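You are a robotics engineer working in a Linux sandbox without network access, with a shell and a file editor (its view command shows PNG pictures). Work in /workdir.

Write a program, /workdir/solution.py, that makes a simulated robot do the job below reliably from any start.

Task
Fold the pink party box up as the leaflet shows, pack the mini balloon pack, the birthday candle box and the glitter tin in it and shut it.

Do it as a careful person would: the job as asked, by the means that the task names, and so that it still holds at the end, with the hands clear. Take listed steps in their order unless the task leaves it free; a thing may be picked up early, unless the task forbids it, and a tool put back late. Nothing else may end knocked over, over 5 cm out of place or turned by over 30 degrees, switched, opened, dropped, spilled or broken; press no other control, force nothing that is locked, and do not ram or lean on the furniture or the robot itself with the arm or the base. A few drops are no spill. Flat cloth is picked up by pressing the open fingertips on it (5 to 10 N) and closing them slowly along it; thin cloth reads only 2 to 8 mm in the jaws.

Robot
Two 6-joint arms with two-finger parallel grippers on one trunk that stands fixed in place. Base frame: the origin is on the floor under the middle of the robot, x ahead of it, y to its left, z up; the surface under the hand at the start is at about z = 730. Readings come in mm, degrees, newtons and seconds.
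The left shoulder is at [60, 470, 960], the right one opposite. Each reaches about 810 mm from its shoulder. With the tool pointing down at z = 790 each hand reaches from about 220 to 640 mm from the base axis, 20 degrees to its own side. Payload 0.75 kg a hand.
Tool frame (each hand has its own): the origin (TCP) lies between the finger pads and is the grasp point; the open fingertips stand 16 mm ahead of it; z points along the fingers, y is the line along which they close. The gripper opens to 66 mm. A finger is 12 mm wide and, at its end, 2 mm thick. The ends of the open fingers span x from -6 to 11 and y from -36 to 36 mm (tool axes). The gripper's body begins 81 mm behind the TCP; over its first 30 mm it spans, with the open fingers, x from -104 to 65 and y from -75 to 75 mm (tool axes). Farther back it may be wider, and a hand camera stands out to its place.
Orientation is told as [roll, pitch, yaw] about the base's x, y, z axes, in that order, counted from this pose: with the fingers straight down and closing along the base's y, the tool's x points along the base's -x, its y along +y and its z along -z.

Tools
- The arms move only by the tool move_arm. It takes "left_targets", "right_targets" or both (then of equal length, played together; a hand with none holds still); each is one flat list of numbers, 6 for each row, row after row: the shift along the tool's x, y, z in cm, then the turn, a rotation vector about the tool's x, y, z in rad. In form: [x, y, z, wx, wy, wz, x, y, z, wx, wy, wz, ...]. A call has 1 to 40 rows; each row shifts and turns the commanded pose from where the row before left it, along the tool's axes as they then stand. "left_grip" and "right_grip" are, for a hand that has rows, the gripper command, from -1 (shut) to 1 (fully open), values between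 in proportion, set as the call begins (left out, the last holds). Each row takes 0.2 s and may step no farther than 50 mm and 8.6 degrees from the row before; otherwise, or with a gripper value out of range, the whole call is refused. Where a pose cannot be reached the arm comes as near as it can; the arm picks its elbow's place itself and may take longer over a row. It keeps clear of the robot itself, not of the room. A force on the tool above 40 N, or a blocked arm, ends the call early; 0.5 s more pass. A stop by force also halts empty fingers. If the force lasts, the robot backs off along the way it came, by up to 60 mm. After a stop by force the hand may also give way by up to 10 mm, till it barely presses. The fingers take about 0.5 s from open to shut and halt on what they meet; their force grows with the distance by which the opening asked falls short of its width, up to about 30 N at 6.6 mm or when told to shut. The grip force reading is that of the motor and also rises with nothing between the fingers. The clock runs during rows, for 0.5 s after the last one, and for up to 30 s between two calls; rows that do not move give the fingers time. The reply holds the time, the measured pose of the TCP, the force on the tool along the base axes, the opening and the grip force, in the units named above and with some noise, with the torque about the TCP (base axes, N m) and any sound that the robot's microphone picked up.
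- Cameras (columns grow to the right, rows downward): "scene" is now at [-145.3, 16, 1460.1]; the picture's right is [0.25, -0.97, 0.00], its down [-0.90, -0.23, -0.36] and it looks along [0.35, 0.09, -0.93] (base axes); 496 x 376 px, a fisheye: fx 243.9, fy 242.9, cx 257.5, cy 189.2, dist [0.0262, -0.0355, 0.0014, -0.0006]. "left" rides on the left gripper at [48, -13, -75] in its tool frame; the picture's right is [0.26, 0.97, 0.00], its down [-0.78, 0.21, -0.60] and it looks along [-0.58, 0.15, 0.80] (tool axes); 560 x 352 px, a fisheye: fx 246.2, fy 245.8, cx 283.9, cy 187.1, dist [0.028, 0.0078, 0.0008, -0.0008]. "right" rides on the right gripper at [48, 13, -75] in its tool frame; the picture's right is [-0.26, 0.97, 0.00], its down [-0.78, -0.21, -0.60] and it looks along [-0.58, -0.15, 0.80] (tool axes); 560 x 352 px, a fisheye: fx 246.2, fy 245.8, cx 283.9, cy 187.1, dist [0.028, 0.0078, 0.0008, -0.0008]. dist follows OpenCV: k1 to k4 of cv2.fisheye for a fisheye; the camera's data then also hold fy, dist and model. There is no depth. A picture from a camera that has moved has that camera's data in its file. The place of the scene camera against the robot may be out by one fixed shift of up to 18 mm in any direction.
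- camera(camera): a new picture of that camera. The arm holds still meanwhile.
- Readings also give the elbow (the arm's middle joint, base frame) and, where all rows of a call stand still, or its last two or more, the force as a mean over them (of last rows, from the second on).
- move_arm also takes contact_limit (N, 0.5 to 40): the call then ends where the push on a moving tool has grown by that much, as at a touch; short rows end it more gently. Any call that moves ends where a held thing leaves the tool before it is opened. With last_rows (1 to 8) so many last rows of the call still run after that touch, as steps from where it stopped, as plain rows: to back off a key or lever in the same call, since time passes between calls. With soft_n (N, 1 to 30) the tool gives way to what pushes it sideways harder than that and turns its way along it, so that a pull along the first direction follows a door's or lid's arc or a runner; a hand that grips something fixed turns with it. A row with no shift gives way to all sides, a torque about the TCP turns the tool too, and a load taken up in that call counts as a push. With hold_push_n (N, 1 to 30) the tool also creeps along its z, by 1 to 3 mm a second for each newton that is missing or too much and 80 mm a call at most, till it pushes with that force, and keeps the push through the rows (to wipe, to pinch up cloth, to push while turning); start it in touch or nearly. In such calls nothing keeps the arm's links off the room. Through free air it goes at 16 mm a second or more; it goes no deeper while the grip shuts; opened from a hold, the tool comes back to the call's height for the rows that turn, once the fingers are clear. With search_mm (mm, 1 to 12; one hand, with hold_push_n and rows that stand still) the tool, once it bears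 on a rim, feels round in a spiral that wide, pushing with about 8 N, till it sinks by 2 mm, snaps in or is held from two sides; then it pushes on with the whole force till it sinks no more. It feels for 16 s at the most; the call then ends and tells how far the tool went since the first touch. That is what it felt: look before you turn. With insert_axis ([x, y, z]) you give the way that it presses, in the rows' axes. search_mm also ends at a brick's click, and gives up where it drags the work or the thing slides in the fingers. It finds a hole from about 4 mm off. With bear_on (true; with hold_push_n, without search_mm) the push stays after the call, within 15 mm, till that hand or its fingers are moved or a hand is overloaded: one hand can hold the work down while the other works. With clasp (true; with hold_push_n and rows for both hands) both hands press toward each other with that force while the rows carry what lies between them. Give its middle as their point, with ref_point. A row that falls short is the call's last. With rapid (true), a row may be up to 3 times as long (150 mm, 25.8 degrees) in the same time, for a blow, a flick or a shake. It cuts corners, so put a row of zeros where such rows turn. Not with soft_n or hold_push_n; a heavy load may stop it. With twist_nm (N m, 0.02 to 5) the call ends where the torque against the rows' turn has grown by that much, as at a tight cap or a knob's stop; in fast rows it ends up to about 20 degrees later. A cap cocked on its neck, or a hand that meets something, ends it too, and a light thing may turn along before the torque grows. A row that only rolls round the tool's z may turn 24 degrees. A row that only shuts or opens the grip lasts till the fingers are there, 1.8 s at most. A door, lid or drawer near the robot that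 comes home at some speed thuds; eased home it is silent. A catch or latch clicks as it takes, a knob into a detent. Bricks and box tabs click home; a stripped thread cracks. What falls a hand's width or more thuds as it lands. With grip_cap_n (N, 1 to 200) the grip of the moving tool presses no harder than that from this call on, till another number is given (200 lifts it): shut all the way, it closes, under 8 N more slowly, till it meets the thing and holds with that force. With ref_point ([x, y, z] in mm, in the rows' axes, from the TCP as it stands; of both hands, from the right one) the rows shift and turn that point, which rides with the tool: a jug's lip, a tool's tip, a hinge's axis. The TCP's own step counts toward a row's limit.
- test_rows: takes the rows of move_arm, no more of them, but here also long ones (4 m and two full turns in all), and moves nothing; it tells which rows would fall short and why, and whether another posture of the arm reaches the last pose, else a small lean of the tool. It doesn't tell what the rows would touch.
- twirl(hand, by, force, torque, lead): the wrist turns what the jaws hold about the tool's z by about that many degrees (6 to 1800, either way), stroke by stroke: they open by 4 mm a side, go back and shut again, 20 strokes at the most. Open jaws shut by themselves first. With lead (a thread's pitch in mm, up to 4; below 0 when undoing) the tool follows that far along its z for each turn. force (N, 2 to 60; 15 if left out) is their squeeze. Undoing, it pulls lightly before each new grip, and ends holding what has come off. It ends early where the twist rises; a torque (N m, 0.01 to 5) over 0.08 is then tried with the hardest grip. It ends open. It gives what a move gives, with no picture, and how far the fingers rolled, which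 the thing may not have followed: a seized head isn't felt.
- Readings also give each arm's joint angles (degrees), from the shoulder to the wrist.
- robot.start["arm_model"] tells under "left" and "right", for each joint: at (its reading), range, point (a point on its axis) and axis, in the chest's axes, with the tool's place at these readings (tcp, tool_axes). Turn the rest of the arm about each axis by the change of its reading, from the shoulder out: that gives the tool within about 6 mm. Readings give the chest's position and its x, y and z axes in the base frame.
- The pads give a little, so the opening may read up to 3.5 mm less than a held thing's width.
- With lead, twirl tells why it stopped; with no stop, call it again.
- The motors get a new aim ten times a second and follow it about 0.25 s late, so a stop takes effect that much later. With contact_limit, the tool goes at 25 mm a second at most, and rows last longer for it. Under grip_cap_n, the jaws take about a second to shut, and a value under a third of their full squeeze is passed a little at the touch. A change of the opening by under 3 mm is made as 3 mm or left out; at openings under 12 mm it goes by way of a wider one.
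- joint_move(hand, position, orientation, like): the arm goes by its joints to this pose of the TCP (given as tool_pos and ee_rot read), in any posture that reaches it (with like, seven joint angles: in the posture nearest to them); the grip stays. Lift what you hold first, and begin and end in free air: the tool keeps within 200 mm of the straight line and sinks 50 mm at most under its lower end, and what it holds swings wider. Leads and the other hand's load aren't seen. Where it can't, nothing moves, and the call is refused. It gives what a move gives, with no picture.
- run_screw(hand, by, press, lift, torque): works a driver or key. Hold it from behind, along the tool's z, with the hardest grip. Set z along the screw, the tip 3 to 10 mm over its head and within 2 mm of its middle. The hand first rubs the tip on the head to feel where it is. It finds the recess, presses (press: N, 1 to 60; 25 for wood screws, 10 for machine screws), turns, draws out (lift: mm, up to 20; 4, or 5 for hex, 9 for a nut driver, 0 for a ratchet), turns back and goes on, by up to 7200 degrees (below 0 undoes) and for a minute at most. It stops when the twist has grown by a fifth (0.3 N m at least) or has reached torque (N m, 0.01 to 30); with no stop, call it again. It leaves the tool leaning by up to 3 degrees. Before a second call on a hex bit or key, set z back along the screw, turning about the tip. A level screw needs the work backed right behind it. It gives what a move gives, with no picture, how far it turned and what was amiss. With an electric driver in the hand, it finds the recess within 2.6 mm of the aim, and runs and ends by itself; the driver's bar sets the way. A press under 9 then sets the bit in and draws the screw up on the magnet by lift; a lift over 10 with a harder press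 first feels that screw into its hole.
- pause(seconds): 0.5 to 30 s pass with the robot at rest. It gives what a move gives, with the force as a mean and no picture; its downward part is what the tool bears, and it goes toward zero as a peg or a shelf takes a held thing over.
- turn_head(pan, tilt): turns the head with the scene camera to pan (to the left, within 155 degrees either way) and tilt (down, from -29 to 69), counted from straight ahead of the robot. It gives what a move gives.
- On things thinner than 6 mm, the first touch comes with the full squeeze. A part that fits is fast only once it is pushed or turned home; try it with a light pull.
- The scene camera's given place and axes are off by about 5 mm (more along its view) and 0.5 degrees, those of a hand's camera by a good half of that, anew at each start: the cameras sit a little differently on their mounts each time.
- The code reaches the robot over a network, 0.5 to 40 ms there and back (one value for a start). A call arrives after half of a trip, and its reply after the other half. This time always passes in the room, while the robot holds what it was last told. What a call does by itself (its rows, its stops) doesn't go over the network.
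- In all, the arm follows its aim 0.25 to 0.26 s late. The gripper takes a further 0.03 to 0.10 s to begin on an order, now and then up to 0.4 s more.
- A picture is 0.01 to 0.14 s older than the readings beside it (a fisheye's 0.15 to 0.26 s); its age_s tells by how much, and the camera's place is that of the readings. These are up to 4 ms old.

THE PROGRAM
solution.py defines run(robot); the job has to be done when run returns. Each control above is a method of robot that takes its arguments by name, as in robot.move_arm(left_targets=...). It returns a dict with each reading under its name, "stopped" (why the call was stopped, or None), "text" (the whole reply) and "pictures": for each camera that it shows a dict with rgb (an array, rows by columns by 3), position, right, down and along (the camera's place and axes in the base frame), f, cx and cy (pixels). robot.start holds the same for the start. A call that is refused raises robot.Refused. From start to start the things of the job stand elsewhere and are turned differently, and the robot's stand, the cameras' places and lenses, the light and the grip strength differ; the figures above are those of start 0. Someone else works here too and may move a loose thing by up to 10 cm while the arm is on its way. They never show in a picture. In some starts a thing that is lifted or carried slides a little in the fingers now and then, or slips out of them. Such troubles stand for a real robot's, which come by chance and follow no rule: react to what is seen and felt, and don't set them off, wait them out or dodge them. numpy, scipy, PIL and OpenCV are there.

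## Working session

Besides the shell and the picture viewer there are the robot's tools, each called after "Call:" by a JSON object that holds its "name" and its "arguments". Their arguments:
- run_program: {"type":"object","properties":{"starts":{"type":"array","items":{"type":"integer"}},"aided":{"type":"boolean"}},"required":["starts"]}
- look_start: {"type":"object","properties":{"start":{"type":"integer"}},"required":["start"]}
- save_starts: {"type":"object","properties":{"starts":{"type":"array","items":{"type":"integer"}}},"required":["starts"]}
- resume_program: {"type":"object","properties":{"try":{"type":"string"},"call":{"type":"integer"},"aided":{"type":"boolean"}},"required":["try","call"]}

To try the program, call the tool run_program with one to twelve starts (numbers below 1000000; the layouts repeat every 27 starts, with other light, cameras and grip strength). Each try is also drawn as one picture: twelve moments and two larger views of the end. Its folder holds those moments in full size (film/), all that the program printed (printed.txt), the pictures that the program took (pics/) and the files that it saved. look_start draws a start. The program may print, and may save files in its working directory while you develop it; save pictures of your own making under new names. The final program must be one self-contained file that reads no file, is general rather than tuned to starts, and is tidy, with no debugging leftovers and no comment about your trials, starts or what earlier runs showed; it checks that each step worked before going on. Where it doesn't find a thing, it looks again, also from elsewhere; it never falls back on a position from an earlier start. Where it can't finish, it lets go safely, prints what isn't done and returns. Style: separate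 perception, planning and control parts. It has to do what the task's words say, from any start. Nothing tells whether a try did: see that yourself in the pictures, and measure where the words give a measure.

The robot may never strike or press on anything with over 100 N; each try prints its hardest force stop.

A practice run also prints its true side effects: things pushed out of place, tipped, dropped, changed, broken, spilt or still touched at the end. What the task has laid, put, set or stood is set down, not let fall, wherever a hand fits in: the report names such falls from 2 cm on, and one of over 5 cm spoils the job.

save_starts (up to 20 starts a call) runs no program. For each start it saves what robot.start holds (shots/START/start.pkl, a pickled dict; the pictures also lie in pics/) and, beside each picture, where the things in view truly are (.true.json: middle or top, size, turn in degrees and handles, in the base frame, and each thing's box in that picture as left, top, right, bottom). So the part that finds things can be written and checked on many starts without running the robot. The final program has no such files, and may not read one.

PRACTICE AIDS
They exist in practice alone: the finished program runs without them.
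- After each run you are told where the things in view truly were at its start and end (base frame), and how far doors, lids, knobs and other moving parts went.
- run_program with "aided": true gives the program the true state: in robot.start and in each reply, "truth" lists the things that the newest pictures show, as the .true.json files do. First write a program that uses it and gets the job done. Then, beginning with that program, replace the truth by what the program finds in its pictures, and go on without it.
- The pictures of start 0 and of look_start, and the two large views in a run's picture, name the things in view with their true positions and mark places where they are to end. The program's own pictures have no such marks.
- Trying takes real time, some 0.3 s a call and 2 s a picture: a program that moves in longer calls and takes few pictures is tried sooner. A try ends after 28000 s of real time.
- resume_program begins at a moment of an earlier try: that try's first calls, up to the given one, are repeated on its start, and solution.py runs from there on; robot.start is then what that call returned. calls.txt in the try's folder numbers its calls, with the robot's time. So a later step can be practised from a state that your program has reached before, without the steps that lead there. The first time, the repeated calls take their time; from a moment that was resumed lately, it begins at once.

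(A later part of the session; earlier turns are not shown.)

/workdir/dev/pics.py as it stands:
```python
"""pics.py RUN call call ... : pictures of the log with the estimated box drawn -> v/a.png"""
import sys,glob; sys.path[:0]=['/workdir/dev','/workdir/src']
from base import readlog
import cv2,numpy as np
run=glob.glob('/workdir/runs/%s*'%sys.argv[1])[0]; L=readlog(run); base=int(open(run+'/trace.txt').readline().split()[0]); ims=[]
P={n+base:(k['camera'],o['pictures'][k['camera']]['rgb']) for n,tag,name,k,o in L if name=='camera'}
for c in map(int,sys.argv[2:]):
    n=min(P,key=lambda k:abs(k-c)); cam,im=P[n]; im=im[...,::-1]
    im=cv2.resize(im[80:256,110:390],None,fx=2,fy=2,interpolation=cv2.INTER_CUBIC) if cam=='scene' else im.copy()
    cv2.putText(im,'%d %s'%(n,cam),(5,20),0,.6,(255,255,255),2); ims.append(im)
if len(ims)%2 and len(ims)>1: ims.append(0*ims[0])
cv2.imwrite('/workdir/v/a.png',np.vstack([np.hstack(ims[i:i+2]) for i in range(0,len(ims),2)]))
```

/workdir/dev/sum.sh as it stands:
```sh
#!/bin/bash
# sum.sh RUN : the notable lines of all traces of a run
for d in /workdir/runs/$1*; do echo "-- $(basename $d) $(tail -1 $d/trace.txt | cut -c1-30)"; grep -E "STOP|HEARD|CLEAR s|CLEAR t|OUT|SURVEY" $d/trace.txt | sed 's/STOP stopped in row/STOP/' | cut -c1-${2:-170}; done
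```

Call:
{"name": "run_program", "arguments": {"starts": [31,32,41,49,51,52], "aided": true}}

```text
start 31: the program ran to its end; ended at 802 s after 493 calls; force stops 0; side effects: none; picture: runs/085_start31/film.png
truly, at the start (base frame, mm): pink party box middle [366.0, 293.0, 731.0], turned -107.0 degrees; mini balloon pack middle [505.0, -31.0, 747.0], turned -20.0 degrees; pink party box inside top [370.0, 292.0, 733.0], turned -107.0 degrees; birthday candle box middle [435.0, -185.0, 747.0], turned -27.0 degrees; glitter tin middle [470.0, -108.0, 747.0], turned -24.0 degrees; pink party box back wall middle [442.0, 270.0, 731.0], turned to -0.0 degrees (shut 90.0, open 0.0); pink party box left back ear middle [470.0, 368.0, 731.0], turned to 0.0 degrees (shut 90.0, open 0.0); pink party box left outer wall middle [399.0, 399.0, 731.0], turned to -0.0 degrees (shut 90.0, open 0.0); pink party box lid middle [516.0, 247.0, 731.0], turned to -0.0 degrees (shut 90.0, open 0.0); pink party box left lid wing middle [543.0, 335.0, 731.0], turned to 0.0 degrees (shut 90.0, open 0.0); pink party box left wall top middle [408.0, 428.0, 731.0], turned to -0.0 degrees (shut 90.0, open 0.0); goods board middle [470.0, -108.0, 734.0], turned -24.0 degrees; pink party box left inner wall middle [416.0, 457.0, 731.0], turned to -0.0 degrees (shut 90.0, open 0.0); pink party box right back ear middle [411.0, 172.0, 731.0], turned to 0.0 degrees (shut 90.0, open 0.0); pink party box front wall middle [291.0, 316.0, 731.0], turned to 0.0 degrees (shut 90.0, open 0.0); pink party box left front ear middle [322.0, 413.0, 731.0], turned to -0.0 degrees (shut 90.0, open 0.0)
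truly, at the end (base frame, mm): pink party box inside top [323.0, 113.0, 733.0], turned -90.0 degrees; pink party box right wall top middle [319.0, 33.0, 787.0], turned to 84.7 degrees (shut 90.0, open 0.0); pink party box right outer wall middle [319.0, 30.0, 759.0], turned to 89.5 degrees (shut 90.0, open 0.0); goods board middle [470.0, -108.0, 734.0], turned -24.0 degrees; pink party box right inner wall middle [319.0, 37.0, 760.0], turned to 94.5 degrees (shut 90.0, open 0.0); pink party box right lid wing middle [320.0, 44.0, 764.0], turned to 96.7 degrees (shut 90.0, open 0.0); pink party box left wall top middle [319.0, 194.0, 787.0], turned to 86.0 degrees (shut 90.0, open 0.0); pink party box right front ear middle [290.0, 33.0, 758.0], turned to 89.4 degrees (shut 90.0, open 0.0); pink party box left outer wall middle [319.0, 197.0, 759.0], turned to 89.5 degrees (shut 90.0, open 0.0); pink party box left inner wall middle [319.0, 190.0, 760.0], turned to 93.2 degrees (shut 90.0, open 0.0); pink party box left front ear middle [289.0, 193.0, 758.0], turned to 89.4 degrees (shut 90.0, open 0.0); pink party box lid middle [319.0, 113.0, 784.0], turned to 91.3 degrees (shut 90.0, open 0.0); pink party box back wall middle [370.0, 114.0, 759.0], turned to 91.3 degrees (shut 90.0, open 0.0); pink party box tuck flap middle [270.0, 113.0, 758.0], turned to 88.3 degrees (shut 90.0, open 0.0); pink party box front wall middle [267.0, 113.0, 759.0], turned to 89.1 degrees (shut 90.0, open 0.0)
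truly, parts that move: pink party box back wall turns from 90 (shut) to 0 (open) degrees: -0 at the start, -0.4 to 136.3 on the way, 91.3 at the end; pink party box left back ear turns from 90 (shut) to 0 (open) degrees: 0 at the start, -1.9 to 140.7 on the way, 89.4 at the end; pink party box left outer wall turns from 90 (shut) to 0 (open) degrees: -0 at the start, -0.2 to 90.5 on the way, 89.5 at the end; pink party box lid turns from 90 (shut) to 0 (open) degrees: -0 at the start, -1.6 to 91.3 on the way, 91.3 at the end; pink party box left lid wing turns from 90 (shut) to 0 (open) degrees: 0 at the start, -0.9 to 160.8 on the way, 95.6 at the end; pink party box left wall top turns from 90 (shut) to 0 (open) degrees: -0 at the start, -0 to 99 on the way, 86 at the end; pink party box left inner wall turns from 90 (shut) to 0 (open) degrees: -0 at the start, -2.5 to 110 on the way, 93.2 at the end; pink party box right back ear turns from 90 (shut) to 0 (open) degrees: 0 at the start, -1.4 to 140.8 on the way, 89.4 at the end
The box is folded, packed and shut.

start 32: the program ran to its end; ended at 840 s after 514 calls; force stops 0; side effects: none; picture: runs/085_start32/film.png
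truly, at the start (base frame, mm): pink party box middle [470.0, 286.0, 731.0], turned -87.0 degrees; mini balloon pack middle [491.0, -233.0, 747.0], turned 162.0 degrees; pink party box inside top [474.0, 286.0, 733.0], turned -87.0 degrees; birthday candle box middle [555.0, -76.0, 747.0], turned 155.0 degrees; glitter tin middle [523.0, -154.0, 747.0], turned 158.0 degrees; pink party box front wall middle [391.0, 282.0, 731.0], turned to 0.0 degrees (shut 90.0, open 0.0); pink party box right front ear middle [398.0, 180.0, 731.0], turned to -0.0 degrees (shut 90.0, open 0.0); pink party box right outer wall middle [476.0, 175.0, 731.0], turned to -0.0 degrees (shut 90.0, open 0.0); pink party box right wall top middle [478.0, 145.0, 731.0], turned to -0.0 degrees (shut 90.0, open 0.0); pink party box right inner wall middle [479.0, 115.0, 731.0], turned to -0.0 degrees (shut 90.0, open 0.0); pink party box left front ear middle [387.0, 384.0, 731.0], turned to -0.0 degrees (shut 90.0, open 0.0); pink party box right back ear middle [553.0, 188.0, 731.0], turned to 0.0 degrees (shut 90.0, open 0.0); pink party box back wall middle [549.0, 291.0, 731.0], turned to -0.0 degrees (shut 90.0, open 0.0); pink party box left outer wall middle [464.0, 397.0, 731.0], turned to -0.0 degrees (shut 90.0, open 0.0); pink party box left wall top middle [462.0, 428.0, 731.0], turned to -0.0 degrees (shut 90.0, open 0.0); pink party box left back ear middle [542.0, 393.0, 731.0], turned to 0.0 degrees (shut 90.0, open 0.0)
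truly, at the end (base frame, mm): pink party box inside top [325.0, 101.0, 733.0], turned -89.0 degrees; pink party box right wall top middle [322.0, 21.0, 787.0], turned to 81.9 degrees (shut 90.0, open 0.0); pink party box right outer wall middle [322.0, 18.0, 759.0], turned to 89.5 degrees (shut 90.0, open 0.0); pink party box right inner wall middle [322.0, 25.0, 761.0], turned to 97.3 degrees (shut 90.0, open 0.0); pink party box right lid wing middle [322.0, 31.0, 764.0], turned to 94.4 degrees (shut 90.0, open 0.0); pink party box right front ear middle [292.0, 20.0, 758.0], turned to 89.4 degrees (shut 90.0, open 0.0); pink party box left wall top middle [319.0, 181.0, 787.0], turned to 83.6 degrees (shut 90.0, open 0.0); goods board middle [523.0, -154.0, 734.0], turned 158.0 degrees; pink party box left outer wall middle [319.0, 185.0, 759.0], turned to 89.5 degrees (shut 90.0, open 0.0); pink party box lid middle [321.0, 101.0, 784.0], turned to 91.3 degrees (shut 90.0, open 0.0); pink party box left inner wall middle [319.0, 177.0, 761.0], turned to 95.6 degrees (shut 90.0, open 0.0); pink party box left lid wing middle [320.0, 171.0, 764.0], turned to 96.2 degrees (shut 90.0, open 0.0); pink party box left front ear middle [290.0, 181.0, 758.0], turned to 89.4 degrees (shut 90.0, open 0.0); pink party box back wall middle [371.0, 102.0, 759.0], turned to 91.3 degrees (shut 90.0, open 0.0); pink party box tuck flap middle [272.0, 100.0, 758.0], turned to 88.3 degrees (shut 90.0, open 0.0); pink party box front wall middle [269.0, 100.0, 759.0], turned to 89.1 degrees (shut 90.0, open 0.0)
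truly, parts that move: pink party box front wall turns from 90 (shut) to 0 (open) degrees: 0 at the start, 0 to 138.7 on the way, 89.1 at the end; pink party box right front ear turns from 90 (shut) to 0 (open) degrees: -0 at the start, -5.5 to 138 on the way, 89.4 at the end; pink party box right outer wall turns from 90 (shut) to 0 (open) degrees: -0 at the start, -6.8 to 90.5 on the way, 89.5 at the end; pink party box right wall top turns from 90 (shut) to 0 (open) degrees: -0 at the start, -1.7 to 99.4 on the way, 81.9 at the end; pink party box right inner wall turns from 90 (shut) to 0 (open) degrees: -0 at the start, -3.5 to 109.5 on the way, 97.3 at the end; pink party box left front ear turns from 90 (shut) to 0 (open) degrees: -0 at the start, -5.5 to 141.3 on the way, 89.4 at the end; pink party box right back ear turns from 90 (shut) to 0 (open) degrees: 0 at the start, -1.3 to 141 on the way, 89.4 at the end; pink party box back wall turns from 90 (shut) to 0 (open) degrees: -0 at the start, -0.1 to 135.9 on the way, 91.3 at the end
The box is folded, packed and shut.

start 41: the program ran to its end; ended at 679 s after 427 calls; force stops 0; side effects: partybox on the floor; partybox candles on the floor; picture: runs/085_start41/film.png
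truly, at the start (base frame, mm): pink party box middle [437.0, 256.0, 731.0], turned -75.0 degrees; mini balloon pack middle [417.0, -91.0, 747.0], turned 102.0 degrees; pink party box inside top [441.0, 257.0, 733.0], turned -75.0 degrees; birthday candle box middle [585.0, -68.0, 747.0], turned 95.0 degrees; glitter tin middle [501.0, -80.0, 747.0], turned 98.0 degrees; pink party box front wall middle [361.0, 236.0, 731.0], turned to 0.0 degrees (shut 90.0, open 0.0); goods board middle [501.0, -80.0, 734.0], turned 98.0 degrees; pink party box left front ear middle [336.0, 335.0, 731.0], turned to -0.0 degrees (shut 90.0, open 0.0); pink party box right front ear middle [388.0, 137.0, 731.0], turned to -0.0 degrees (shut 90.0, open 0.0); pink party box left outer wall middle [408.0, 363.0, 731.0], turned to -0.0 degrees (shut 90.0, open 0.0); pink party box right outer wall middle [465.0, 149.0, 731.0], turned to -0.0 degrees (shut 90.0, open 0.0); pink party box back wall middle [513.0, 276.0, 731.0], turned to -0.0 degrees (shut 90.0, open 0.0); pink party box left wall top middle [400.0, 393.0, 731.0], turned to -0.0 degrees (shut 90.0, open 0.0); pink party box right wall top middle [473.0, 119.0, 731.0], turned to -0.0 degrees (shut 90.0, open 0.0); pink party box left back ear middle [486.0, 375.0, 731.0], turned to 0.0 degrees (shut 90.0, open 0.0); pink party box right back ear middle [538.0, 177.0, 731.0], turned to 0.0 degrees (shut 90.0, open 0.0)
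truly, at the end (base frame, mm): pink party box middle [181.0, 210.0, 34.0], turned -81.0 degrees; mini balloon pack middle [175.0, 241.0, 37.0], turned -82.0 degrees; pink party box inside top [185.0, 211.0, 34.0], turned -81.0 degrees; birthday candle box middle [101.0, 372.0, 8.0], turned -34.0 degrees; glitter tin middle [204.0, 283.0, 33.0], turned -174.0 degrees; goods board middle [501.0, -80.0, 734.0], turned 98.0 degrees
truly, parts that move: pink party box front wall turns from 90 (shut) to 0 (open) degrees: 0 at the start, 0 to 138.1 on the way, 89.5 at the end; pink party box left front ear turns from 90 (shut) to 0 (open) degrees: -0 at the start, -4.6 to 138.4 on the way, 89.4 at the end; pink party box right front ear turns from 90 (shut) to 0 (open) degrees: -0 at the start, -4.6 to 134.8 on the way, 89.4 at the end; pink party box left outer wall turns from 90 (shut) to 0 (open) degrees: -0 at the start, -0.2 to 90.5 on the way, 89.5 at the end; pink party box right outer wall turns from 90 (shut) to 0 (open) degrees: -0 at the start, -5.7 to 90.5 on the way, 89.5 at the end; pink party box back wall turns from 90 (shut) to 0 (open) degrees: -0 at the start, -0.1 to 136.2 on the way, 89.8 at the end; pink party box left wall top turns from 90 (shut) to 0 (open) degrees: -0 at the start, -0 to 99.4 on the way, 83.6 at the end; pink party box right wall top turns from 90 (shut) to 0 (open) degrees: -0 at the start, -1.5 to 99.3 on the way, 82.6 at the end
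Trouble in folding the lid's flaps: the left arm fell short
Trouble in folding the lid's flaps: the box is not to be seen
Trouble in folding the lid's flaps: the box is not to be seen
Not done: folding the lid's flaps, shutting the lid.

start 49: the program ran to its end; ended at 803 s after 490 calls; force stops 0; side effects: none; picture: runs/085_start49/film.png
truly, at the start (base frame, mm): pink party box middle [265.0, 278.0, 731.0], turned -126.0 degrees; mini balloon pack middle [436.0, -194.0, 747.0], turned -116.0 degrees; pink party box inside top [268.0, 275.0, 733.0], turned -126.0 degrees; birthday candle box middle [289.0, -108.0, 747.0], turned -123.0 degrees; glitter tin middle [363.0, -151.0, 747.0], turned -120.0 degrees; pink party box back wall middle [329.0, 231.0, 731.0], turned to -0.0 degrees (shut 90.0, open 0.0); pink party box lid middle [391.0, 185.0, 731.0], turned to -0.0 degrees (shut 90.0, open 0.0); pink party box left lid wing middle [446.0, 259.0, 731.0], turned to 0.0 degrees (shut 90.0, open 0.0); pink party box left back ear middle [388.0, 314.0, 731.0], turned to 0.0 degrees (shut 90.0, open 0.0); pink party box right lid wing middle [337.0, 111.0, 731.0], turned to 0.0 degrees (shut 90.0, open 0.0); pink party box right back ear middle [267.0, 149.0, 731.0], turned to 0.0 degrees (shut 90.0, open 0.0); pink party box tuck flap middle [451.0, 141.0, 731.0], turned to -0.0 degrees (shut 90.0, open 0.0); pink party box left outer wall middle [331.0, 367.0, 731.0], turned to -0.0 degrees (shut 90.0, open 0.0); pink party box right outer wall middle [200.0, 188.0, 731.0], turned to -0.0 degrees (shut 90.0, open 0.0); pink party box left wall top middle [349.0, 392.0, 731.0], turned to -0.0 degrees (shut 90.0, open 0.0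); pink party box right wall top middle [181.0, 163.0, 731.0], turned to -0.0 degrees (shut 90.0, open 0.0)
truly, at the end (base frame, mm): pink party box inside top [320.0, 104.0, 733.0], turned -90.0 degrees; goods board middle [363.0, -151.0, 734.0], turned -120.0 degrees; pink party box right wall top middle [316.0, 24.0, 787.0], turned to 85.0 degrees (shut 90.0, open 0.0); pink party box right outer wall middle [316.0, 21.0, 759.0], turned to 89.5 degrees (shut 90.0, open 0.0); pink party box right lid wing middle [316.0, 34.0, 767.0], turned to 95.5 degrees (shut 90.0, open 0.0); pink party box right inner wall middle [316.0, 28.0, 760.0], turned to 94.2 degrees (shut 90.0, open 0.0); pink party box right front ear middle [286.0, 24.0, 758.0], turned to 89.4 degrees (shut 90.0, open 0.0); pink party box left wall top middle [316.0, 184.0, 787.0], turned to 82.9 degrees (shut 90.0, open 0.0); pink party box lid middle [316.0, 104.0, 786.0], turned to 88.9 degrees (shut 90.0, open 0.0); pink party box left outer wall middle [315.0, 188.0, 759.0], turned to 89.5 degrees (shut 90.0, open 0.0); pink party box left inner wall middle [316.0, 181.0, 761.0], turned to 96.3 degrees (shut 90.0, open 0.0); pink party box back wall middle [367.0, 104.0, 759.0], turned to 91.3 degrees (shut 90.0, open 0.0); pink party box tuck flap middle [267.0, 104.0, 762.0], turned to 90.6 degrees (shut 90.0, open 0.0); pink party box front wall middle [264.0, 104.0, 759.0], turned to 89.1 degrees (shut 90.0, open 0.0); link lead middle [640.0, -147.0, 733.0]; link plug middle [618.0, -14.0, 738.0], turned 166.0 degrees
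truly, parts that move: pink party box back wall turns from 90 (shut) to 0 (open) degrees: -0 at the start, -0.1 to 135.7 on the way, 91.3 at the end; pink party box lid turns from 90 (shut) to 0 (open) degrees: -0 at the start, -5.2 to 88.9 on the way, 88.9 at the end; pink party box left lid wing turns from 90 (shut) to 0 (open) degrees: 0 at the start, -1.7 to 163.4 on the way, 97.1 at the end; pink party box left back ear turns from 90 (shut) to 0 (open) degrees: 0 at the start, -1.6 to 143.4 on the way, 89.5 at the end; pink party box right lid wing turns from 90 (shut) to 0 (open) degrees: 0 at the start, -9.2 to 161.1 on the way, 95.5 at the end; pink party box right back ear turns from 90 (shut) to 0 (open) degrees: 0 at the start, -1.3 to 136.8 on the way, 89.4 at the end; pink party box tuck flap turns from 90 (shut) to 0 (open) degrees: -0 at the start, -0 to 118 on the way, 90.6 at the end; pink party box left outer wall turns from 90 (shut) to 0 (open) degrees: -0 at the start, -0.1 to 90.5 on the way, 89.5 at the end
The box is folded, packed and shut.

start 51: the program ran to its end; ended at 820 s after 506 calls; force stops 0; side effects: none; picture: runs/085_start51/film.png
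truly, at the start (base frame, mm): pink party box middle [316.0, 146.0, 731.0], turned -112.0 degrees; mini balloon pack middle [453.0, -152.0, 747.0], turned -93.0 degrees; pink party box inside top [319.0, 145.0, 733.0], turned -112.0 degrees; birthday candle box middle [284.0, -131.0, 747.0], turned -100.0 degrees; glitter tin middle [368.0, -142.0, 747.0], turned -97.0 degrees; goods board middle [368.0, -142.0, 734.0], turned -97.0 degrees; pink party box back wall middle [389.0, 116.0, 731.0], turned to -0.0 degrees (shut 90.0, open 0.0); pink party box right outer wall middle [273.0, 44.0, 731.0], turned to -0.0 degrees (shut 90.0, open 0.0); pink party box right back ear middle [348.0, 22.0, 731.0], turned to 0.0 degrees (shut 90.0, open 0.0); pink party box front wall middle [243.0, 176.0, 731.0], turned to 0.0 degrees (shut 90.0, open 0.0); pink party box right wall top middle [262.0, 15.0, 731.0], turned to -0.0 degrees (shut 90.0, open 0.0); pink party box lid middle [460.0, 87.0, 731.0], turned to -0.0 degrees (shut 90.0, open 0.0); pink party box left back ear middle [426.0, 211.0, 731.0], turned to 0.0 degrees (shut 90.0, open 0.0); pink party box left outer wall middle [358.0, 249.0, 731.0], turned to -0.0 degrees (shut 90.0, open 0.0); pink party box right inner wall middle [250.0, -13.0, 731.0], turned to -0.0 degrees (shut 90.0, open 0.0); pink party box right front ear middle [205.0, 81.0, 731.0], turned to -0.0 degrees (shut 90.0, open 0.0)
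truly, at the end (base frame, mm): pink party box inside top [326.0, 103.0, 733.0], turned -89.0 degrees; goods board middle [368.0, -142.0, 734.0], turned -97.0 degrees; pink party box right wall top middle [323.0, 22.0, 786.0], turned to 93.1 degrees (shut 90.0, open 0.0); pink party box right outer wall middle [323.0, 19.0, 759.0], turned to 89.5 degrees (shut 90.0, open 0.0); pink party box right lid wing middle [324.0, 32.0, 764.0], turned to 95.2 degrees (shut 90.0, open 0.0); pink party box right inner wall middle [323.0, 26.0, 759.0], turned to 86.1 degrees (shut 90.0, open 0.0); pink party box right front ear middle [294.0, 22.0, 758.0], turned to 89.4 degrees (shut 90.0, open 0.0); pink party box left wall top middle [321.0, 183.0, 787.0], turned to 86.4 degrees (shut 90.0, open 0.0); pink party box left outer wall middle [321.0, 186.0, 759.0], turned to 89.5 degrees (shut 90.0, open 0.0); pink party box lid middle [322.0, 103.0, 784.0], turned to 91.4 degrees (shut 90.0, open 0.0); pink party box left inner wall middle [321.0, 179.0, 760.0], turned to 92.8 degrees (shut 90.0, open 0.0); pink party box left front ear middle [292.0, 182.0, 758.0], turned to 89.4 degrees (shut 90.0, open 0.0); pink party box back wall middle [373.0, 103.0, 759.0], turned to 91.2 degrees (shut 90.0, open 0.0); pink party box tuck flap middle [273.0, 102.0, 758.0], turned to 88.1 degrees (shut 90.0, open 0.0); pink party box front wall middle [270.0, 102.0, 759.0], turned to 89.2 degrees (shut 90.0, open 0.0); box leaflet middle [637.0, 587.0, 863.0], turned -77.0 degrees
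truly, parts that move: pink party box back wall turns from 90 (shut) to 0 (open) degrees: -0 at the start, -0.2 to 136.1 on the way, 91.2 at the end; pink party box right outer wall turns from 90 (shut) to 0 (open) degrees: -0 at the start, -7.3 to 90.5 on the way, 89.5 at the end; pink party box right back ear turns from 90 (shut) to 0 (open) degrees: 0 at the start, -1.4 to 140.1 on the way, 89.4 at the end; pink party box front wall turns from 90 (shut) to 0 (open) degrees: 0 at the start, 0 to 137.9 on the way, 89.2 at the end; pink party box right wall top turns from 90 (shut) to 0 (open) degrees: -0 at the start, -1.2 to 99.5 on the way, 93.1 at the end; pink party box lid turns from 90 (shut) to 0 (open) degrees: -0 at the start, -1.4 to 91.4 on the way, 91.4 at the end; pink party box left back ear turns from 90 (shut) to 0 (open) degrees: 0 at the start, -1.7 to 142.3 on the way, 89.4 at the end; pink party box left outer wall turns from 90 (shut) to 0 (open) degrees: -0 at the start, -0.1 to 90.5 on the way, 89.5 at the end
The box is folded, packed and shut.

start 52: the program ran to its end; ended at 789 s after 493 calls; force stops 0; side effects: none; picture: runs/085_start52/film.png
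truly, at the start (base frame, mm): pink party box middle [442.0, 234.0, 731.0], turned -59.0 degrees; mini balloon pack middle [536.0, -141.0, 747.0], turned -93.0 degrees; pink party box inside top [445.0, 236.0, 733.0], turned -59.0 degrees; birthday candle box middle [368.0, -120.0, 747.0], turned -100.0 degrees; glitter tin middle [452.0, -131.0, 747.0], turned -97.0 degrees; pink party box front wall middle [375.0, 194.0, 731.0], turned to 0.0 degrees (shut 90.0, open 0.0); pink party box left front ear middle [323.0, 282.0, 731.0], turned to -0.0 degrees (shut 90.0, open 0.0); pink party box left outer wall middle [385.0, 329.0, 731.0], turned to -0.0 degrees (shut 90.0, open 0.0); pink party box right front ear middle [428.0, 107.0, 731.0], turned to -0.0 degrees (shut 90.0, open 0.0); pink party box left wall top middle [369.0, 356.0, 731.0], turned to -0.0 degrees (shut 90.0, open 0.0); goods board middle [452.0, -131.0, 734.0], turned -97.0 degrees; pink party box right outer wall middle [499.0, 139.0, 731.0], turned to -0.0 degrees (shut 90.0, open 0.0); pink party box back wall middle [510.0, 275.0, 731.0], turned to -0.0 degrees (shut 90.0, open 0.0); pink party box left inner wall middle [353.0, 382.0, 731.0], turned to -0.0 degrees (shut 90.0, open 0.0); pink party box left back ear middle [456.0, 362.0, 731.0], turned to 0.0 degrees (shut 90.0, open 0.0); pink party box right wall top middle [515.0, 113.0, 731.0], turned to -0.0 degrees (shut 90.0, open 0.0)
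truly, at the end (base frame, mm): pink party box inside top [318.0, 109.0, 733.0], turned -90.0 degrees; pink party box right wall top middle [314.0, 28.0, 787.0], turned to 84.6 degrees (shut 90.0, open 0.0); goods board middle [452.0, -131.0, 734.0], turned -97.0 degrees; pink party box right outer wall middle [314.0, 25.0, 759.0], turned to 89.5 degrees (shut 90.0, open 0.0); pink party box right inner wall middle [314.0, 32.0, 760.0], turned to 94.6 degrees (shut 90.0, open 0.0); pink party box right lid wing middle [314.0, 38.0, 764.0], turned to 95.0 degrees (shut 90.0, open 0.0); pink party box right front ear middle [284.0, 29.0, 758.0], turned to 89.4 degrees (shut 90.0, open 0.0); pink party box left wall top middle [314.0, 189.0, 787.0], turned to 85.1 degrees (shut 90.0, open 0.0); pink party box left outer wall middle [314.0, 192.0, 759.0], turned to 89.5 degrees (shut 90.0, open 0.0); pink party box left inner wall middle [314.0, 185.0, 760.0], turned to 94.1 degrees (shut 90.0, open 0.0); pink party box left front ear middle [284.0, 189.0, 758.0], turned to 89.4 degrees (shut 90.0, open 0.0); pink party box lid middle [314.0, 109.0, 784.0], turned to 91.3 degrees (shut 90.0, open 0.0); pink party box back wall middle [365.0, 109.0, 759.0], turned to 91.3 degrees (shut 90.0, open 0.0); pink party box tuck flap middle [265.0, 109.0, 758.0], turned to 88.2 degrees (shut 90.0, open 0.0); pink party box front wall middle [262.0, 109.0, 759.0], turned to 89.1 degrees (shut 90.0, open 0.0)
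truly, parts that move: pink party box front wall turns from 90 (shut) to 0 (open) degrees: 0 at the start, 0 to 138.3 on the way, 89.1 at the end; pink party box left front ear turns from 90 (shut) to 0 (open) degrees: -0 at the start, -4.9 to 138.8 on the way, 89.4 at the end; pink party box left outer wall turns from 90 (shut) to 0 (open) degrees: -0 at the start, -0.2 to 90.5 on the way, 89.5 at the end; pink party box right front ear turns from 90 (shut) to 0 (open) degrees: -0 at the start, -4.9 to 136.7 on the way, 89.4 at the end; pink party box left wall top turns from 90 (shut) to 0 (open) degrees: -0 at the start, -0 to 99.2 on the way, 85.1 at the end; pink party box right outer wall turns from 90 (shut) to 0 (open) degrees: -0 at the start, -6.4 to 90.5 on the way, 89.5 at the end; pink party box back wall turns from 90 (shut) to 0 (open) degrees: -0 at the start, -0.1 to 134.6 on the way, 91.3 at the end; pink party box left inner wall turns from 90 (shut) to 0 (open) degrees: -0 at the start, -2.6 to 110.5 on the way, 94.1 at the end
The box is folded, packed and shut.
```

```bash
cd /workdir; dev/sum.sh 085 200; sed -n '/== fold_lid_flaps/,$p' runs/085_start41/trace.txt | cut -c1-260 | head -40
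```

```text
-- 085_start31 493 802s park<clear_hands:528 
261 426s lock_tab:335<roll_side l [-10 77 19] e[2 1 3] g10.3 F[-4 8 6] lwt=84 liw=96 box[345 155 2 0] HEARD click
298 477s roll_side:322<close_right_side r [-8 -70 28] e[4 -1 3] g37.0 F[4 11 2] riw=38 STOP 1 (right hand): the held thing left the tool; the commanded pose 
301 480s roll_side:322<close_right_side r [-10 -74 21] e[2 -2 1] g28.9 F[1 1 1] riw=54 STOP 1 (right hand): the held thing left the tool; the commanded pose 
306 487s lock_tab:335<roll_side r [-9 -84 19] e[2 0 3] g9.9 F[-7 -20 7] rwt=84 riw=96 HEARD click
-- 085_start32 514 840s park<clear_hands:528 
282 447s lock_tab:335<roll_side l [-11 84 12] e[0 1 -0] g9.8 F[-7 10 4] lwt=81 liw=99 HEARD click
323 505s lock_tab:335<roll_side r [-10 -77 22] e[3 1 6] g9.8 F[-5 -17 6] rwt=81 riw=99 HEARD click
-- 085_start41 427 679s park<clear_hands:528 
261 432s lock_tab:335<roll_side l [-16 77 19] e[2 2 2] g10.2 F[-4 6 6] lwt=82 liw=99 HEARD click
299 484s roll_side:322<close_right_side r [-15 -73 28] e[3 -0 8] g29.0 F[4 8 2] riw=47 STOP 1 (right hand): the held thing left the tool; the commanded pose 
304 493s lock_tab:335<roll_side r [-17 -83 17] e[2 -1 2] g9.9 F[-6 -15 5] rwt=83 riw=98 HEARD click
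395 648s swing<approach:34<shift_box l [7 -80 752] e[9 1 6] g36.3 F[1 -2 3]  box[173 249 12 -657] HEARD thud, thud OUT row 19 (row 19: the arm would meet the robot's body; short by 11.0 mm and 4.0 deg
395 648s CLEAR the left arm fell short
409 663s CLEAR the box is not to be seen
421 673s CLEAR the box is not to be seen
-- 085_start49 490 803s park<clear_hands:528 
265 433s lock_tab:335<roll_side l [-7 79 19] e[2 -0 2] g9.8 F[-7 7 5] lwt=83 liw=97 HEARD click
306 491s lock_tab:335<roll_side r [-10 -83 25] e[1 0 8] g10.1 F[-7 -18 9] rwt=85 riw=95 HEARD click
-- 085_start51 506 820s park<clear_hands:528 
275 440s lock_tab:335<roll_side l [-14 81 18] e[1 1 1] g10.2 F[-6 9 7] lwt=86 liw=94 HEARD click
318 502s lock_tab:341<roll_side r [-11 -78 24] e[5 2 9] g9.8 F[6 11 2]  HEARD click
-- 085_start52 493 789s park<clear_hands:528 
261 427s lock_tab:335<roll_side l [-9 80 19] e[1 1 2] g10.1 F[-4 7 5] lwt=84 liw=96 HEARD click
302 484s lock_tab:335<roll_side r [-8 -82 24] e[4 -0 7] g10.1 F[-8 -19 7] rwt=85 riw=96 HEARD click
394 643s == fold_lid_flaps
395 648s swing<approach:34<shift_box l [7 -80 752] e[9 1 6] g36.3 F[1 -2 3]  box[173 249 12 -657] HEARD thud, thud OUT row 19 (row 19: the arm would meet the robot's body; short by 11.0 mm and 4.0 degrees)
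395 648s CLEAR the left arm fell short
396 648s back_out:535<clear_hands r [84 -381 966] e[-0 -0 -0] g52.8 F[8 7 2]  box[181 211 10 -698]
397 650s back_out:536<clear_hands r [90 -380 967] e[-1 -1 1] g65.7 F[4 5 0] 
398 650s back_out:535<clear_hands l [8 -38 793] e[-1 1 -3] g36.3 F[-0 -1 -4] 
399 652s back_out:536<clear_hands l [9 -35 828] e[-0 4 -5] g52.5 F[1 1 -4] 
400 653s park<clear_hands:528 
401 653s park<clear_hands:528 r [91 -380 968] e[0 -1 0] g65.7 F[-8 -8 -5] 
402 654s park<clear_hands:528 
403 659s park<clear_hands:528 l [175 165 977] e[-2 1 -1] g52.5 F[7 -3 2] 
404 660s find_box 
406 662s find_box 
408 663s find_box 
409 663s CLEAR the box is not to be seen
410 664s back_out:535<clear_hands l [172 167 975] e[-2 1 -1] g52.5 F[7 -3 3] 
411 666s back_out:536<clear_hands l [172 167 975] e[-3 2 -1] g66.0 F[5 -2 1] 
412 666s back_out:535<clear_hands r [92 -378 969] e[0 -0 -0] g65.7 F[-7 -6 -4] 
413 667s back_out:536<clear_hands r [92 -378 969] e[1 -0 -0] g65.7 F[-7 -7 -3] 
414 668s park<clear_hands:528 l [176 165 978] e[-1 1 -0] g66.0 F[-6 1 -4] 
415 669s park<clear_hands:528 r [91 -379 965] e[0 -0 -2] g65.7 F[6 3 4] 
416 670s find_box 
418 672s find_box 
420 673s find_box 
421 673s CLEAR the box is not to be seen
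422 674s back_out:535<clear_hands l [177 165 978] e[0 -0 0] g66.0 F[-5 1 -2] 
423 675s back_out:536<clear_hands l [177 165 978] e[0 -0 0] g66.0 F[-5 1 -3] 
424 676s back_out:535<clear_hands r [90 -380 965] e[-0 -0 -0] g65.7 F[1 -0 2] 
425 677s back_out:536<clear_hands r [90 -380 965] e[-0 -0 -0] g65.7 F[1 -0 2] 
426 678s park<clear_hands:528 l [177 164 979] e[0 -0 1] g66.0 F[-3 -0 0] 
427 679s park<clear_hands:528 r [89 -378 966] e[-2 1 -2] g65.7 F[-0 -1 -5] 
```

View /workdir/runs/085_start31/film.png

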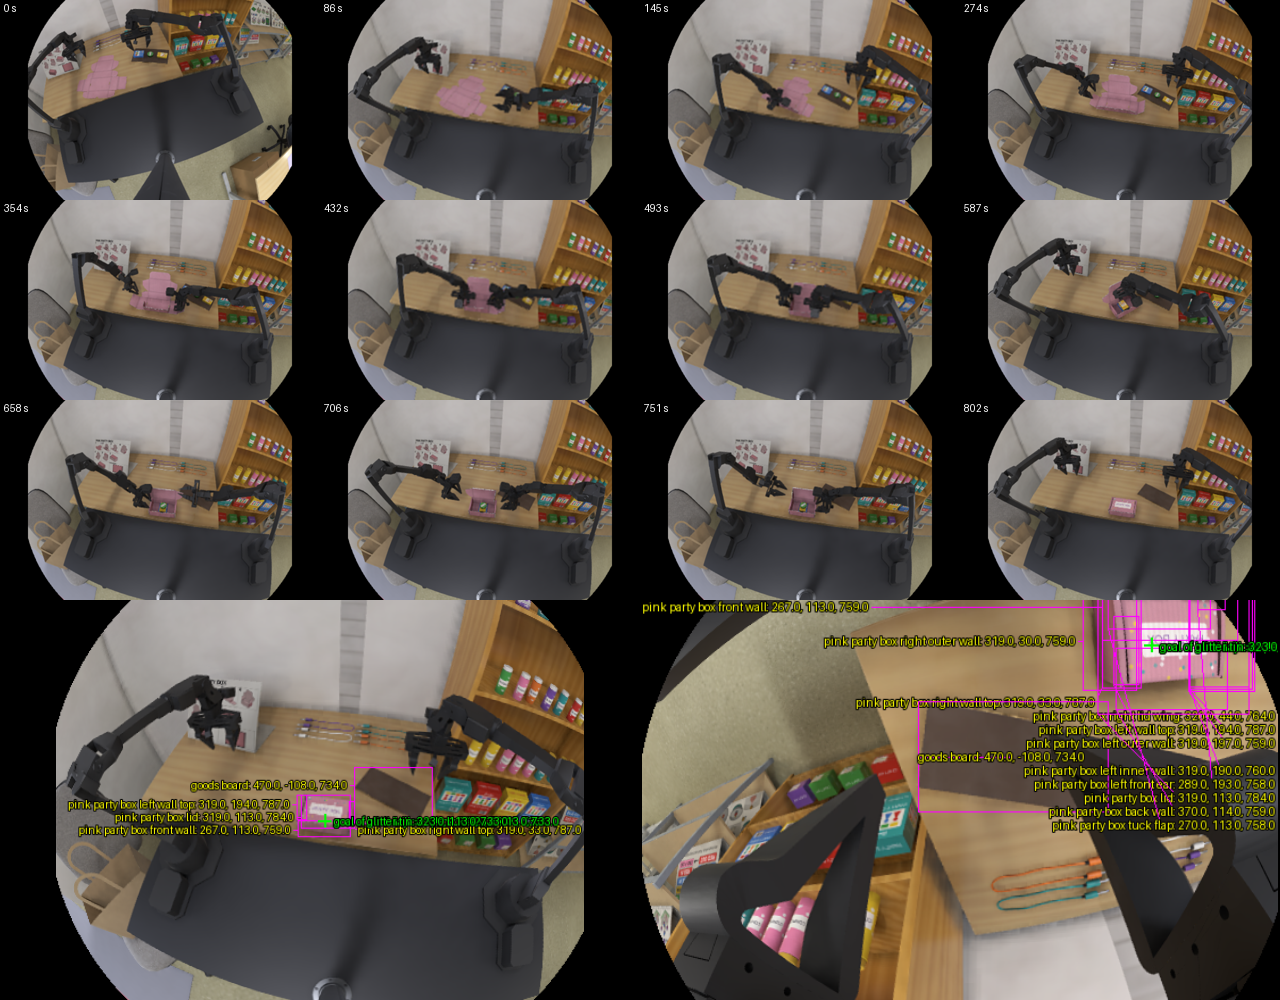

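```bash
cd /workdir; sed -n '/== pack_goods/,/== fold_lid_flaps/p' runs/085_start41/trace.txt | cut -c1-200 | tail -42
```

```text
346 572s swing<pick_up:391<pack r [41 -294 83] e[-1 -1 -2] g64.7 F[-21 1 1] 
347 573s pick_up:392<pack 
348 573s LOCATE candle box [579.7 -72.4 739.0 4.1] true[585 -68 739 185]
349 574s glide<pick_up:399<pack r [46 -292 39] e[-3 -0 -7] g61.7 F[-20 1 4] 
350 575s glide<pick_up:399<pack r [48 -297 34] e[1 0 -1] g61.7 F[-9 0 2] 
351 576s pick_up:400<pack r [49 -299 20] e[3 -2 5] g61.7 F[-15 1 5] 
352 579s pick_up:401<pack r [50 -299 18] e[4 -1 3] g38.9 F[-9 1 2] 
353 581s pick_up:402<pack r [50 -298 101] e[3 -1 6] g38.9 F[-2 0 -6] 
354 584s swing<approach:34<pack r [10 -71 93] e[-0 -1 -3] g38.0 F[-19 -5 0]  box[276 146 52 -0]
357 585s LOOK approach:35<pack moved[-25.0 68.7 -0.0][0.0 0.0 8.7] err[-7.4 2.7 0.1][0.2 0.1 -1.4] tf=4(0)
358 586s swing<approach:34<pack r [-1 -1 93] e[-1 1 -3] g38.0 F[-19 -7 1] 
361 587s LOOK approach:35<pack moved[-0.4 2.4 -0.0][-0.0 0.0 3.3] err[-8.7 5.6 1.6][3.4 2.5 0.8] liw=100(96)
362 589s glide<pack:418<pack_goods r [-2 6 74] e[0 -0 -2] g38.0 F[1 -0 3] 
363 590s glide<pack:418<pack_goods r [-1 2 68] e[0 0 1] g38.0 F[3 2 3] 
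364 591s pack:419<pack_goods r [-3 4 28] e[1 -1 3] g38.0 F[-9 -3 5] 
365 593s pack:420<pack_goods r [-1 2 29] e[2 -2 2] g49.2 F[-1 -1 5] 
366 594s pack:421<pack_goods r [2 -5 126] e[1 -3 -0] g49.2 F[-0 -0 -5] 
367 595s pack:422<pack_goods 
368 595s == pack['glitter tin']
369 595s LOCATE glitter tin None
370 603s find<pick_up:388<pack r [-247 -166 193] e[3 0 -1] g66.0 F[10 1 -0] 
372 604s find<pick_up:388<pack 
373 604s LOCATE glitter tin [499.6 -82.9 739.0 3.9] true[501 -80 739 188]
374 607s swing<pick_up:391<pack r [-55 -321 65] e[-1 -3 -2] g66.0 F[-21 8 2] 
375 608s pick_up:392<pack 
376 608s LOCATE glitter tin [496.3 -82.9 739.0 8.1] true[501 -80 739 188]
377 610s glide<pick_up:399<pack r [-57 -320 26] e[1 -1 -1] g66.0 F[4 -3 4] 
378 611s glide<pick_up:399<pack r [-58 -312 18] e[1 1 1] g66.0 F[2 -1 3] 
379 612s pick_up:400<pack r [-62 -309 -6] e[-3 3 -3] g66.0 F[-18 6 5] 
380 615s pick_up:401<pack r [-61 -309 -7] e[-2 3 -4] g42.2 F[-9 2 3] 
381 616s pick_up:402<pack r [-55 -316 74] e[1 1 -3] g42.2 F[-2 -0 -5] 
382 625s swing<approach:34<pack r [5 -46 137] e[5 -45 40] g41.6 F[-4 -0 -3] 
383 627s swing<approach:34<pack r [-1 -1 89] e[-1 -1 -8] g41.6 F[13 4 0] 
386 628s LOOK approach:35<pack moved[0.7 1.6 -0.0][-0.0 -0.0 0.6] err[-8.2 7.6 2.0][4.1 2.8 1.3] fw=94(90) row=83(90)
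387 629s glide<pack:418<pack_goods r [-2 7 75] e[1 -1 -2] g41.6 F[-1 0 3] 
388 630s glide<pack:418<pack_goods r [-2 5 65] e[-1 2 -2] g41.6 F[0 1 3] 
389 631s pack:419<pack_goods r [-2 6 42] e[-0 1 -0] g41.6 F[3 1 3] 
390 633s pack:420<pack_goods r [-2 5 40] e[-0 0 -3] g52.8 F[5 2 3] 
391 634s pack:421<pack_goods r [2 -0 127] e[0 1 -0] g52.8 F[-2 0 -5] 
392 635s pack:422<pack_goods 
394 643s park<pack_goods:437 r [-197 -233 264] e[1 0 -1] g52.8 F[13 -2 2] 
394 643s == fold_lid_flaps
```

```bash
cd /workdir; cat dev/replay.py; cat src/kinematics.py; sed -n '/== pack_goods/,/== fold_lid_flaps/p' runs/085_start41/trace.txt | cut -c1-200 | head -34; python3 dev/pics.py 085_start41 343 357 386 405
```

```text
"""replay.py RUN call : redo the look that ends at that call, draw it -> v/a.png"""
from p1 import *
from traced import sh,f
import glob
def looks(run):
    run=glob.glob('/workdir/runs/%s*'%run)[0]; L=readlog(run); base=int(open(run+'/trace.txt').readline().split()[0]); st=L[0][4]; out={}; cur=None
    for n,tag,name,k,o in L:
        if name=='note:look': cur=dict(k,views=[])
        if name=='camera': pic=o['pictures'][k['camera']]
        if name=='note:view' and cur is not None:
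            c=Head() if k['cam']=='scene' else Arm(st,k['cam']); c.errors=k['errors']; cur['views'].append((pic,c,k['state']))
        if name=='note:seen': cur.update(seen=k['box'],true=k['true']); out[n+base]=cur; cur=None
    return out
mk=lambda b:Box(*b[0],*b[1:])
def redo(l):
    V=[View(*v) for v in l['views']]; return V,track(V,mk(l['box']).folded(l['expected']),list(l['expected']),l['lifted'])
if __name__=='__main__':
    l=looks(sys.argv[1])[int(sys.argv[2])]; V,b=redo(l); t=mk(l['true'] or l['seen'])
    print(b.place,t.place,' '.join('%s=%.0f(%.0f)'%(sh(n),b.angles[n],t.angles[n]) for n in CREASES))
    ims=[draw(v,b) for v in V]; ims[0]=cv2.resize(ims[0][190:440,250:750],(1120,560)); cv2.imwrite('/workdir/v/a.png',np.vstack(ims))
from geom import *

# ---------------------------------------------------------------------------
# Arm model
# ---------------------------------------------------------------------------

JOINTS = [0, 1, 3, 4, 5, 6]
LINK_MASS = (0.8, 0.32, 0.41, 0.12, 0.75)


class Chain:
    """The joints of one arm as the motors know them."""

    def __init__(self, start, side):
        model = start["arm_model"][side]
        chest = np.array(start["chest position"], float) * Z
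        self.home = np.array(model["at"], float)[JOINTS]
        self.limits = np.array(model["range"], float)[JOINTS]
        self.points = np.array(model["point"], float)[JOINTS] + chest
        self.axes = unit(np.array(model["axis"], float)[JOINTS])
        axes = Rotation.from_matrix(np.array(model["tool_axes"]).T).as_matrix()
        self.tool = pose(np.array(model["tcp"]) + chest, axes)
        self.cross = np.array([np.cross(np.eye(3), a) for a in self.axes])
        self.cross2 = self.cross @ self.cross

    def links(self, q):
        """Tool pose, joint points and joint axes."""
        a = np.radians(q - self.home)[:, None, None]
        turns = np.eye(3) + np.sin(a) * self.cross + (1 - np.cos(a)) * self.cross2
        r, t = np.eye(3), np.zeros(3)
        points, axes = np.empty((6, 3)), np.empty((6, 3))
        for i in range(6):
            points[i], axes[i] = r @ self.points[i] + t, r @ self.axes[i]
            r = r @ turns[i]
            t = points[i] - r @ self.points[i]
        return pose(t, r) @ self.tool, points, axes

    def forward(self, q):
        return self.links(q)[0]

    def solve(self, target, q):
        """Joint angles near q for a tool pose, or None."""
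        q = np.array(q, float)
        for _ in range(30):
            tool, points, axes = self.links(q)
            shift = target[:3, 3] - tool[:3, 3]
            spin = to_rotvec(target[:3, :3] @ tool[:3, :3].T)
            if np.abs(shift).max() < 0.01 and np.abs(spin).max() < 0.005:
                return q
            jacobian = np.vstack([np.radians(np.cross(axes, tool[:3, 3] - points).T), axes.T])
            step = np.linalg.solve(jacobian.T @ jacobian + 1e-6 * np.eye(6), jacobian.T @ np.r_[shift, spin])
            q += step * min(1.0, 25.0 / np.abs(step).max())
        return None

    def posture(self, target):
        """Joint angles for a tool pose with the elbow up and the wrist bent forward, or None."""
        wrist = apply(target, apply(inverse(self.tool), self.points[4])) - self.points[1]
        swing = np.degrees(np.arctan2(wrist[1], wrist[0])) * self.axes[0, 2]
        home = self.points[4] - self.points[1]
        q = self.home.copy()
        q[0] += swing - np.degrees(np.arctan2(home[1], home[0])) * self.axes[0, 2]
        q[1:5] = 30, 90, 0, 60
        q[5] += wrap(to_rotvec(self.forward(q)[:3, :3].T @ target[:3, :3])[2])
        q = self.solve(target, q)
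        if q is None:
            return None
        if wrap(q[4]) < 0:
            q[3:] = q[3] + 180, -q[4], q[5] + 180
        return wrap(q)

    def within(self, q, margin=2.0):
        return bool((q > self.limits[:, 0] + margin).all() and (q < self.limits[:, 1] - margin).all())

    def load(self, q, force=(0, 0, 0), point=(0, 0, 0)):
        """Torque about each joint (N m) of the arm's weight and of a force on a point of the tool."""
        tool, p, axes = self.links(q)
        centres = [(p[1] + p[2]) / 2, (p[2] + p[3]) / 2, (p[3] + p[4]) / 2,
                   p[4] + 45 * tool[:3, 2], apply(tool, [-10, 0, -100])]
        torque = (np.cross(apply(tool, point) - p, force) * axes).sum(1)
        for link, (mass, centre) in enumerate(zip(LINK_MASS, centres), 1):
            lever = centre - p[:link + 1]
            torque[:link + 1] += 9.81 * mass * (lever[:, 0] * axes[:link + 1, 1] - lever[:, 1] * axes[:link + 1, 0])
        return torque / 1000
310 510s == pack_goods
311 511s swing<approach:34<shift_box 
312 515s swing<approach:34<shift_box l [-29 78 91] e[1 0 0] g36.3 F[1 -2 4] 
315 516s LOOK approach:35<shift_box moved[0.9 -2.2 -0.0][-0.0 0.0 -0.3] err[-4.7 -4.2 0.5][0.0 0.1 0.1] 
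316 517s shift_box:262<move_box l [-30 78 30] e[-1 2 -0] g36.3 F[0 -2 4] 
317 519s pinch:41<shift_box l [-30 76 29] e[-2 2 -1] g8.2 F[2 -2 5] 
318 521s tow:255<shift_box l [-31 80 29] e[0 -0 1] g8.2 F[2 8 3]  box[341 111 43 2]
319 523s let_go<move_box:429<pack_goods l [-32 80 90] e[-0 -0 -1] g30.4 F[-1 1 -6] 
320 528s park<pack_goods:433 l [191 217 280] e[1 0 -1] g30.4 F[3 -7 2] 
320 528s == pack['balloon pack']
321 528s LOCATE balloon pack [413.3 -95.4 739.0 14.7] true[417 -91 739 192]
322 530s swing<pick_up:391<pack r [-91 -200 84] e[-2 1 -1] g66.0 F[-20 2 0] 
323 532s pick_up:392<pack 
324 532s LOCATE balloon pack [412.0 -93.6 739.0 11.4] true[417 -91 739 192]
325 533s glide<pick_up:399<pack r [-89 -203 43] e[-2 1 -2] g66.0 F[-8 -0 3] 
326 534s glide<pick_up:399<pack r [-88 -201 36] e[0 -2 1] g66.0 F[-3 -1 2] 
327 535s pick_up:400<pack r [-90 -201 13] e[-2 -2 -2] g66.0 F[-18 -0 4] 
328 538s pick_up:401<pack r [-88 -200 12] e[0 -1 -3] g54.8 F[-9 -0 3] 
329 539s pick_up:402<pack r [-86 -199 97] e[2 -1 2] g54.8 F[-2 -1 -6] 
330 547s swing<approach:34<pack r [-4 0 96] e[1 1 0] g53.8 F[4 0 3] 
333 548s LOOK approach:35<pack moved[2.0 1.1 0.0][0.0 -0.0 0.2] err[-6.2 0.8 0.4][0.0 -0.0 -0.2] 
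334 550s glide<pack:418<pack_goods r [-6 6 71] e[-2 -0 -4] g53.8 F[-13 -6 1] 
335 550s glide<pack:418<pack_goods r [-0 1 69] e[2 -0 3] g53.8 F[5 2 3] 
336 552s pack:419<pack_goods r [-1 1 11] e[1 1 2] g53.8 F[-9 -3 4] 
337 554s pack:420<pack_goods r [-1 0 10] e[1 -1 0] g64.7 F[-18 -8 3] 
338 555s pack:421<pack_goods r [-0 -0 131] e[2 -1 5] g64.7 F[-2 0 -6] 
339 556s pack:422<pack_goods 
340 556s == pack['candle box']
341 556s LOCATE candle box None
342 564s find<pick_up:388<pack r [-245 -131 191] e[2 2 -1] g64.7 F[9 3 0] 
344 565s find<pick_up:388<pack 
345 565s LOCATE candle box [573.4 -73.6 739.0 -2.5] true[585 -68 739 185]
346 572s swing<pick_up:391<pack r [41 -294 83] e[-1 -1 -2] g64.7 F[-21 1 1] 
347 573s pick_up:392<pack 
```

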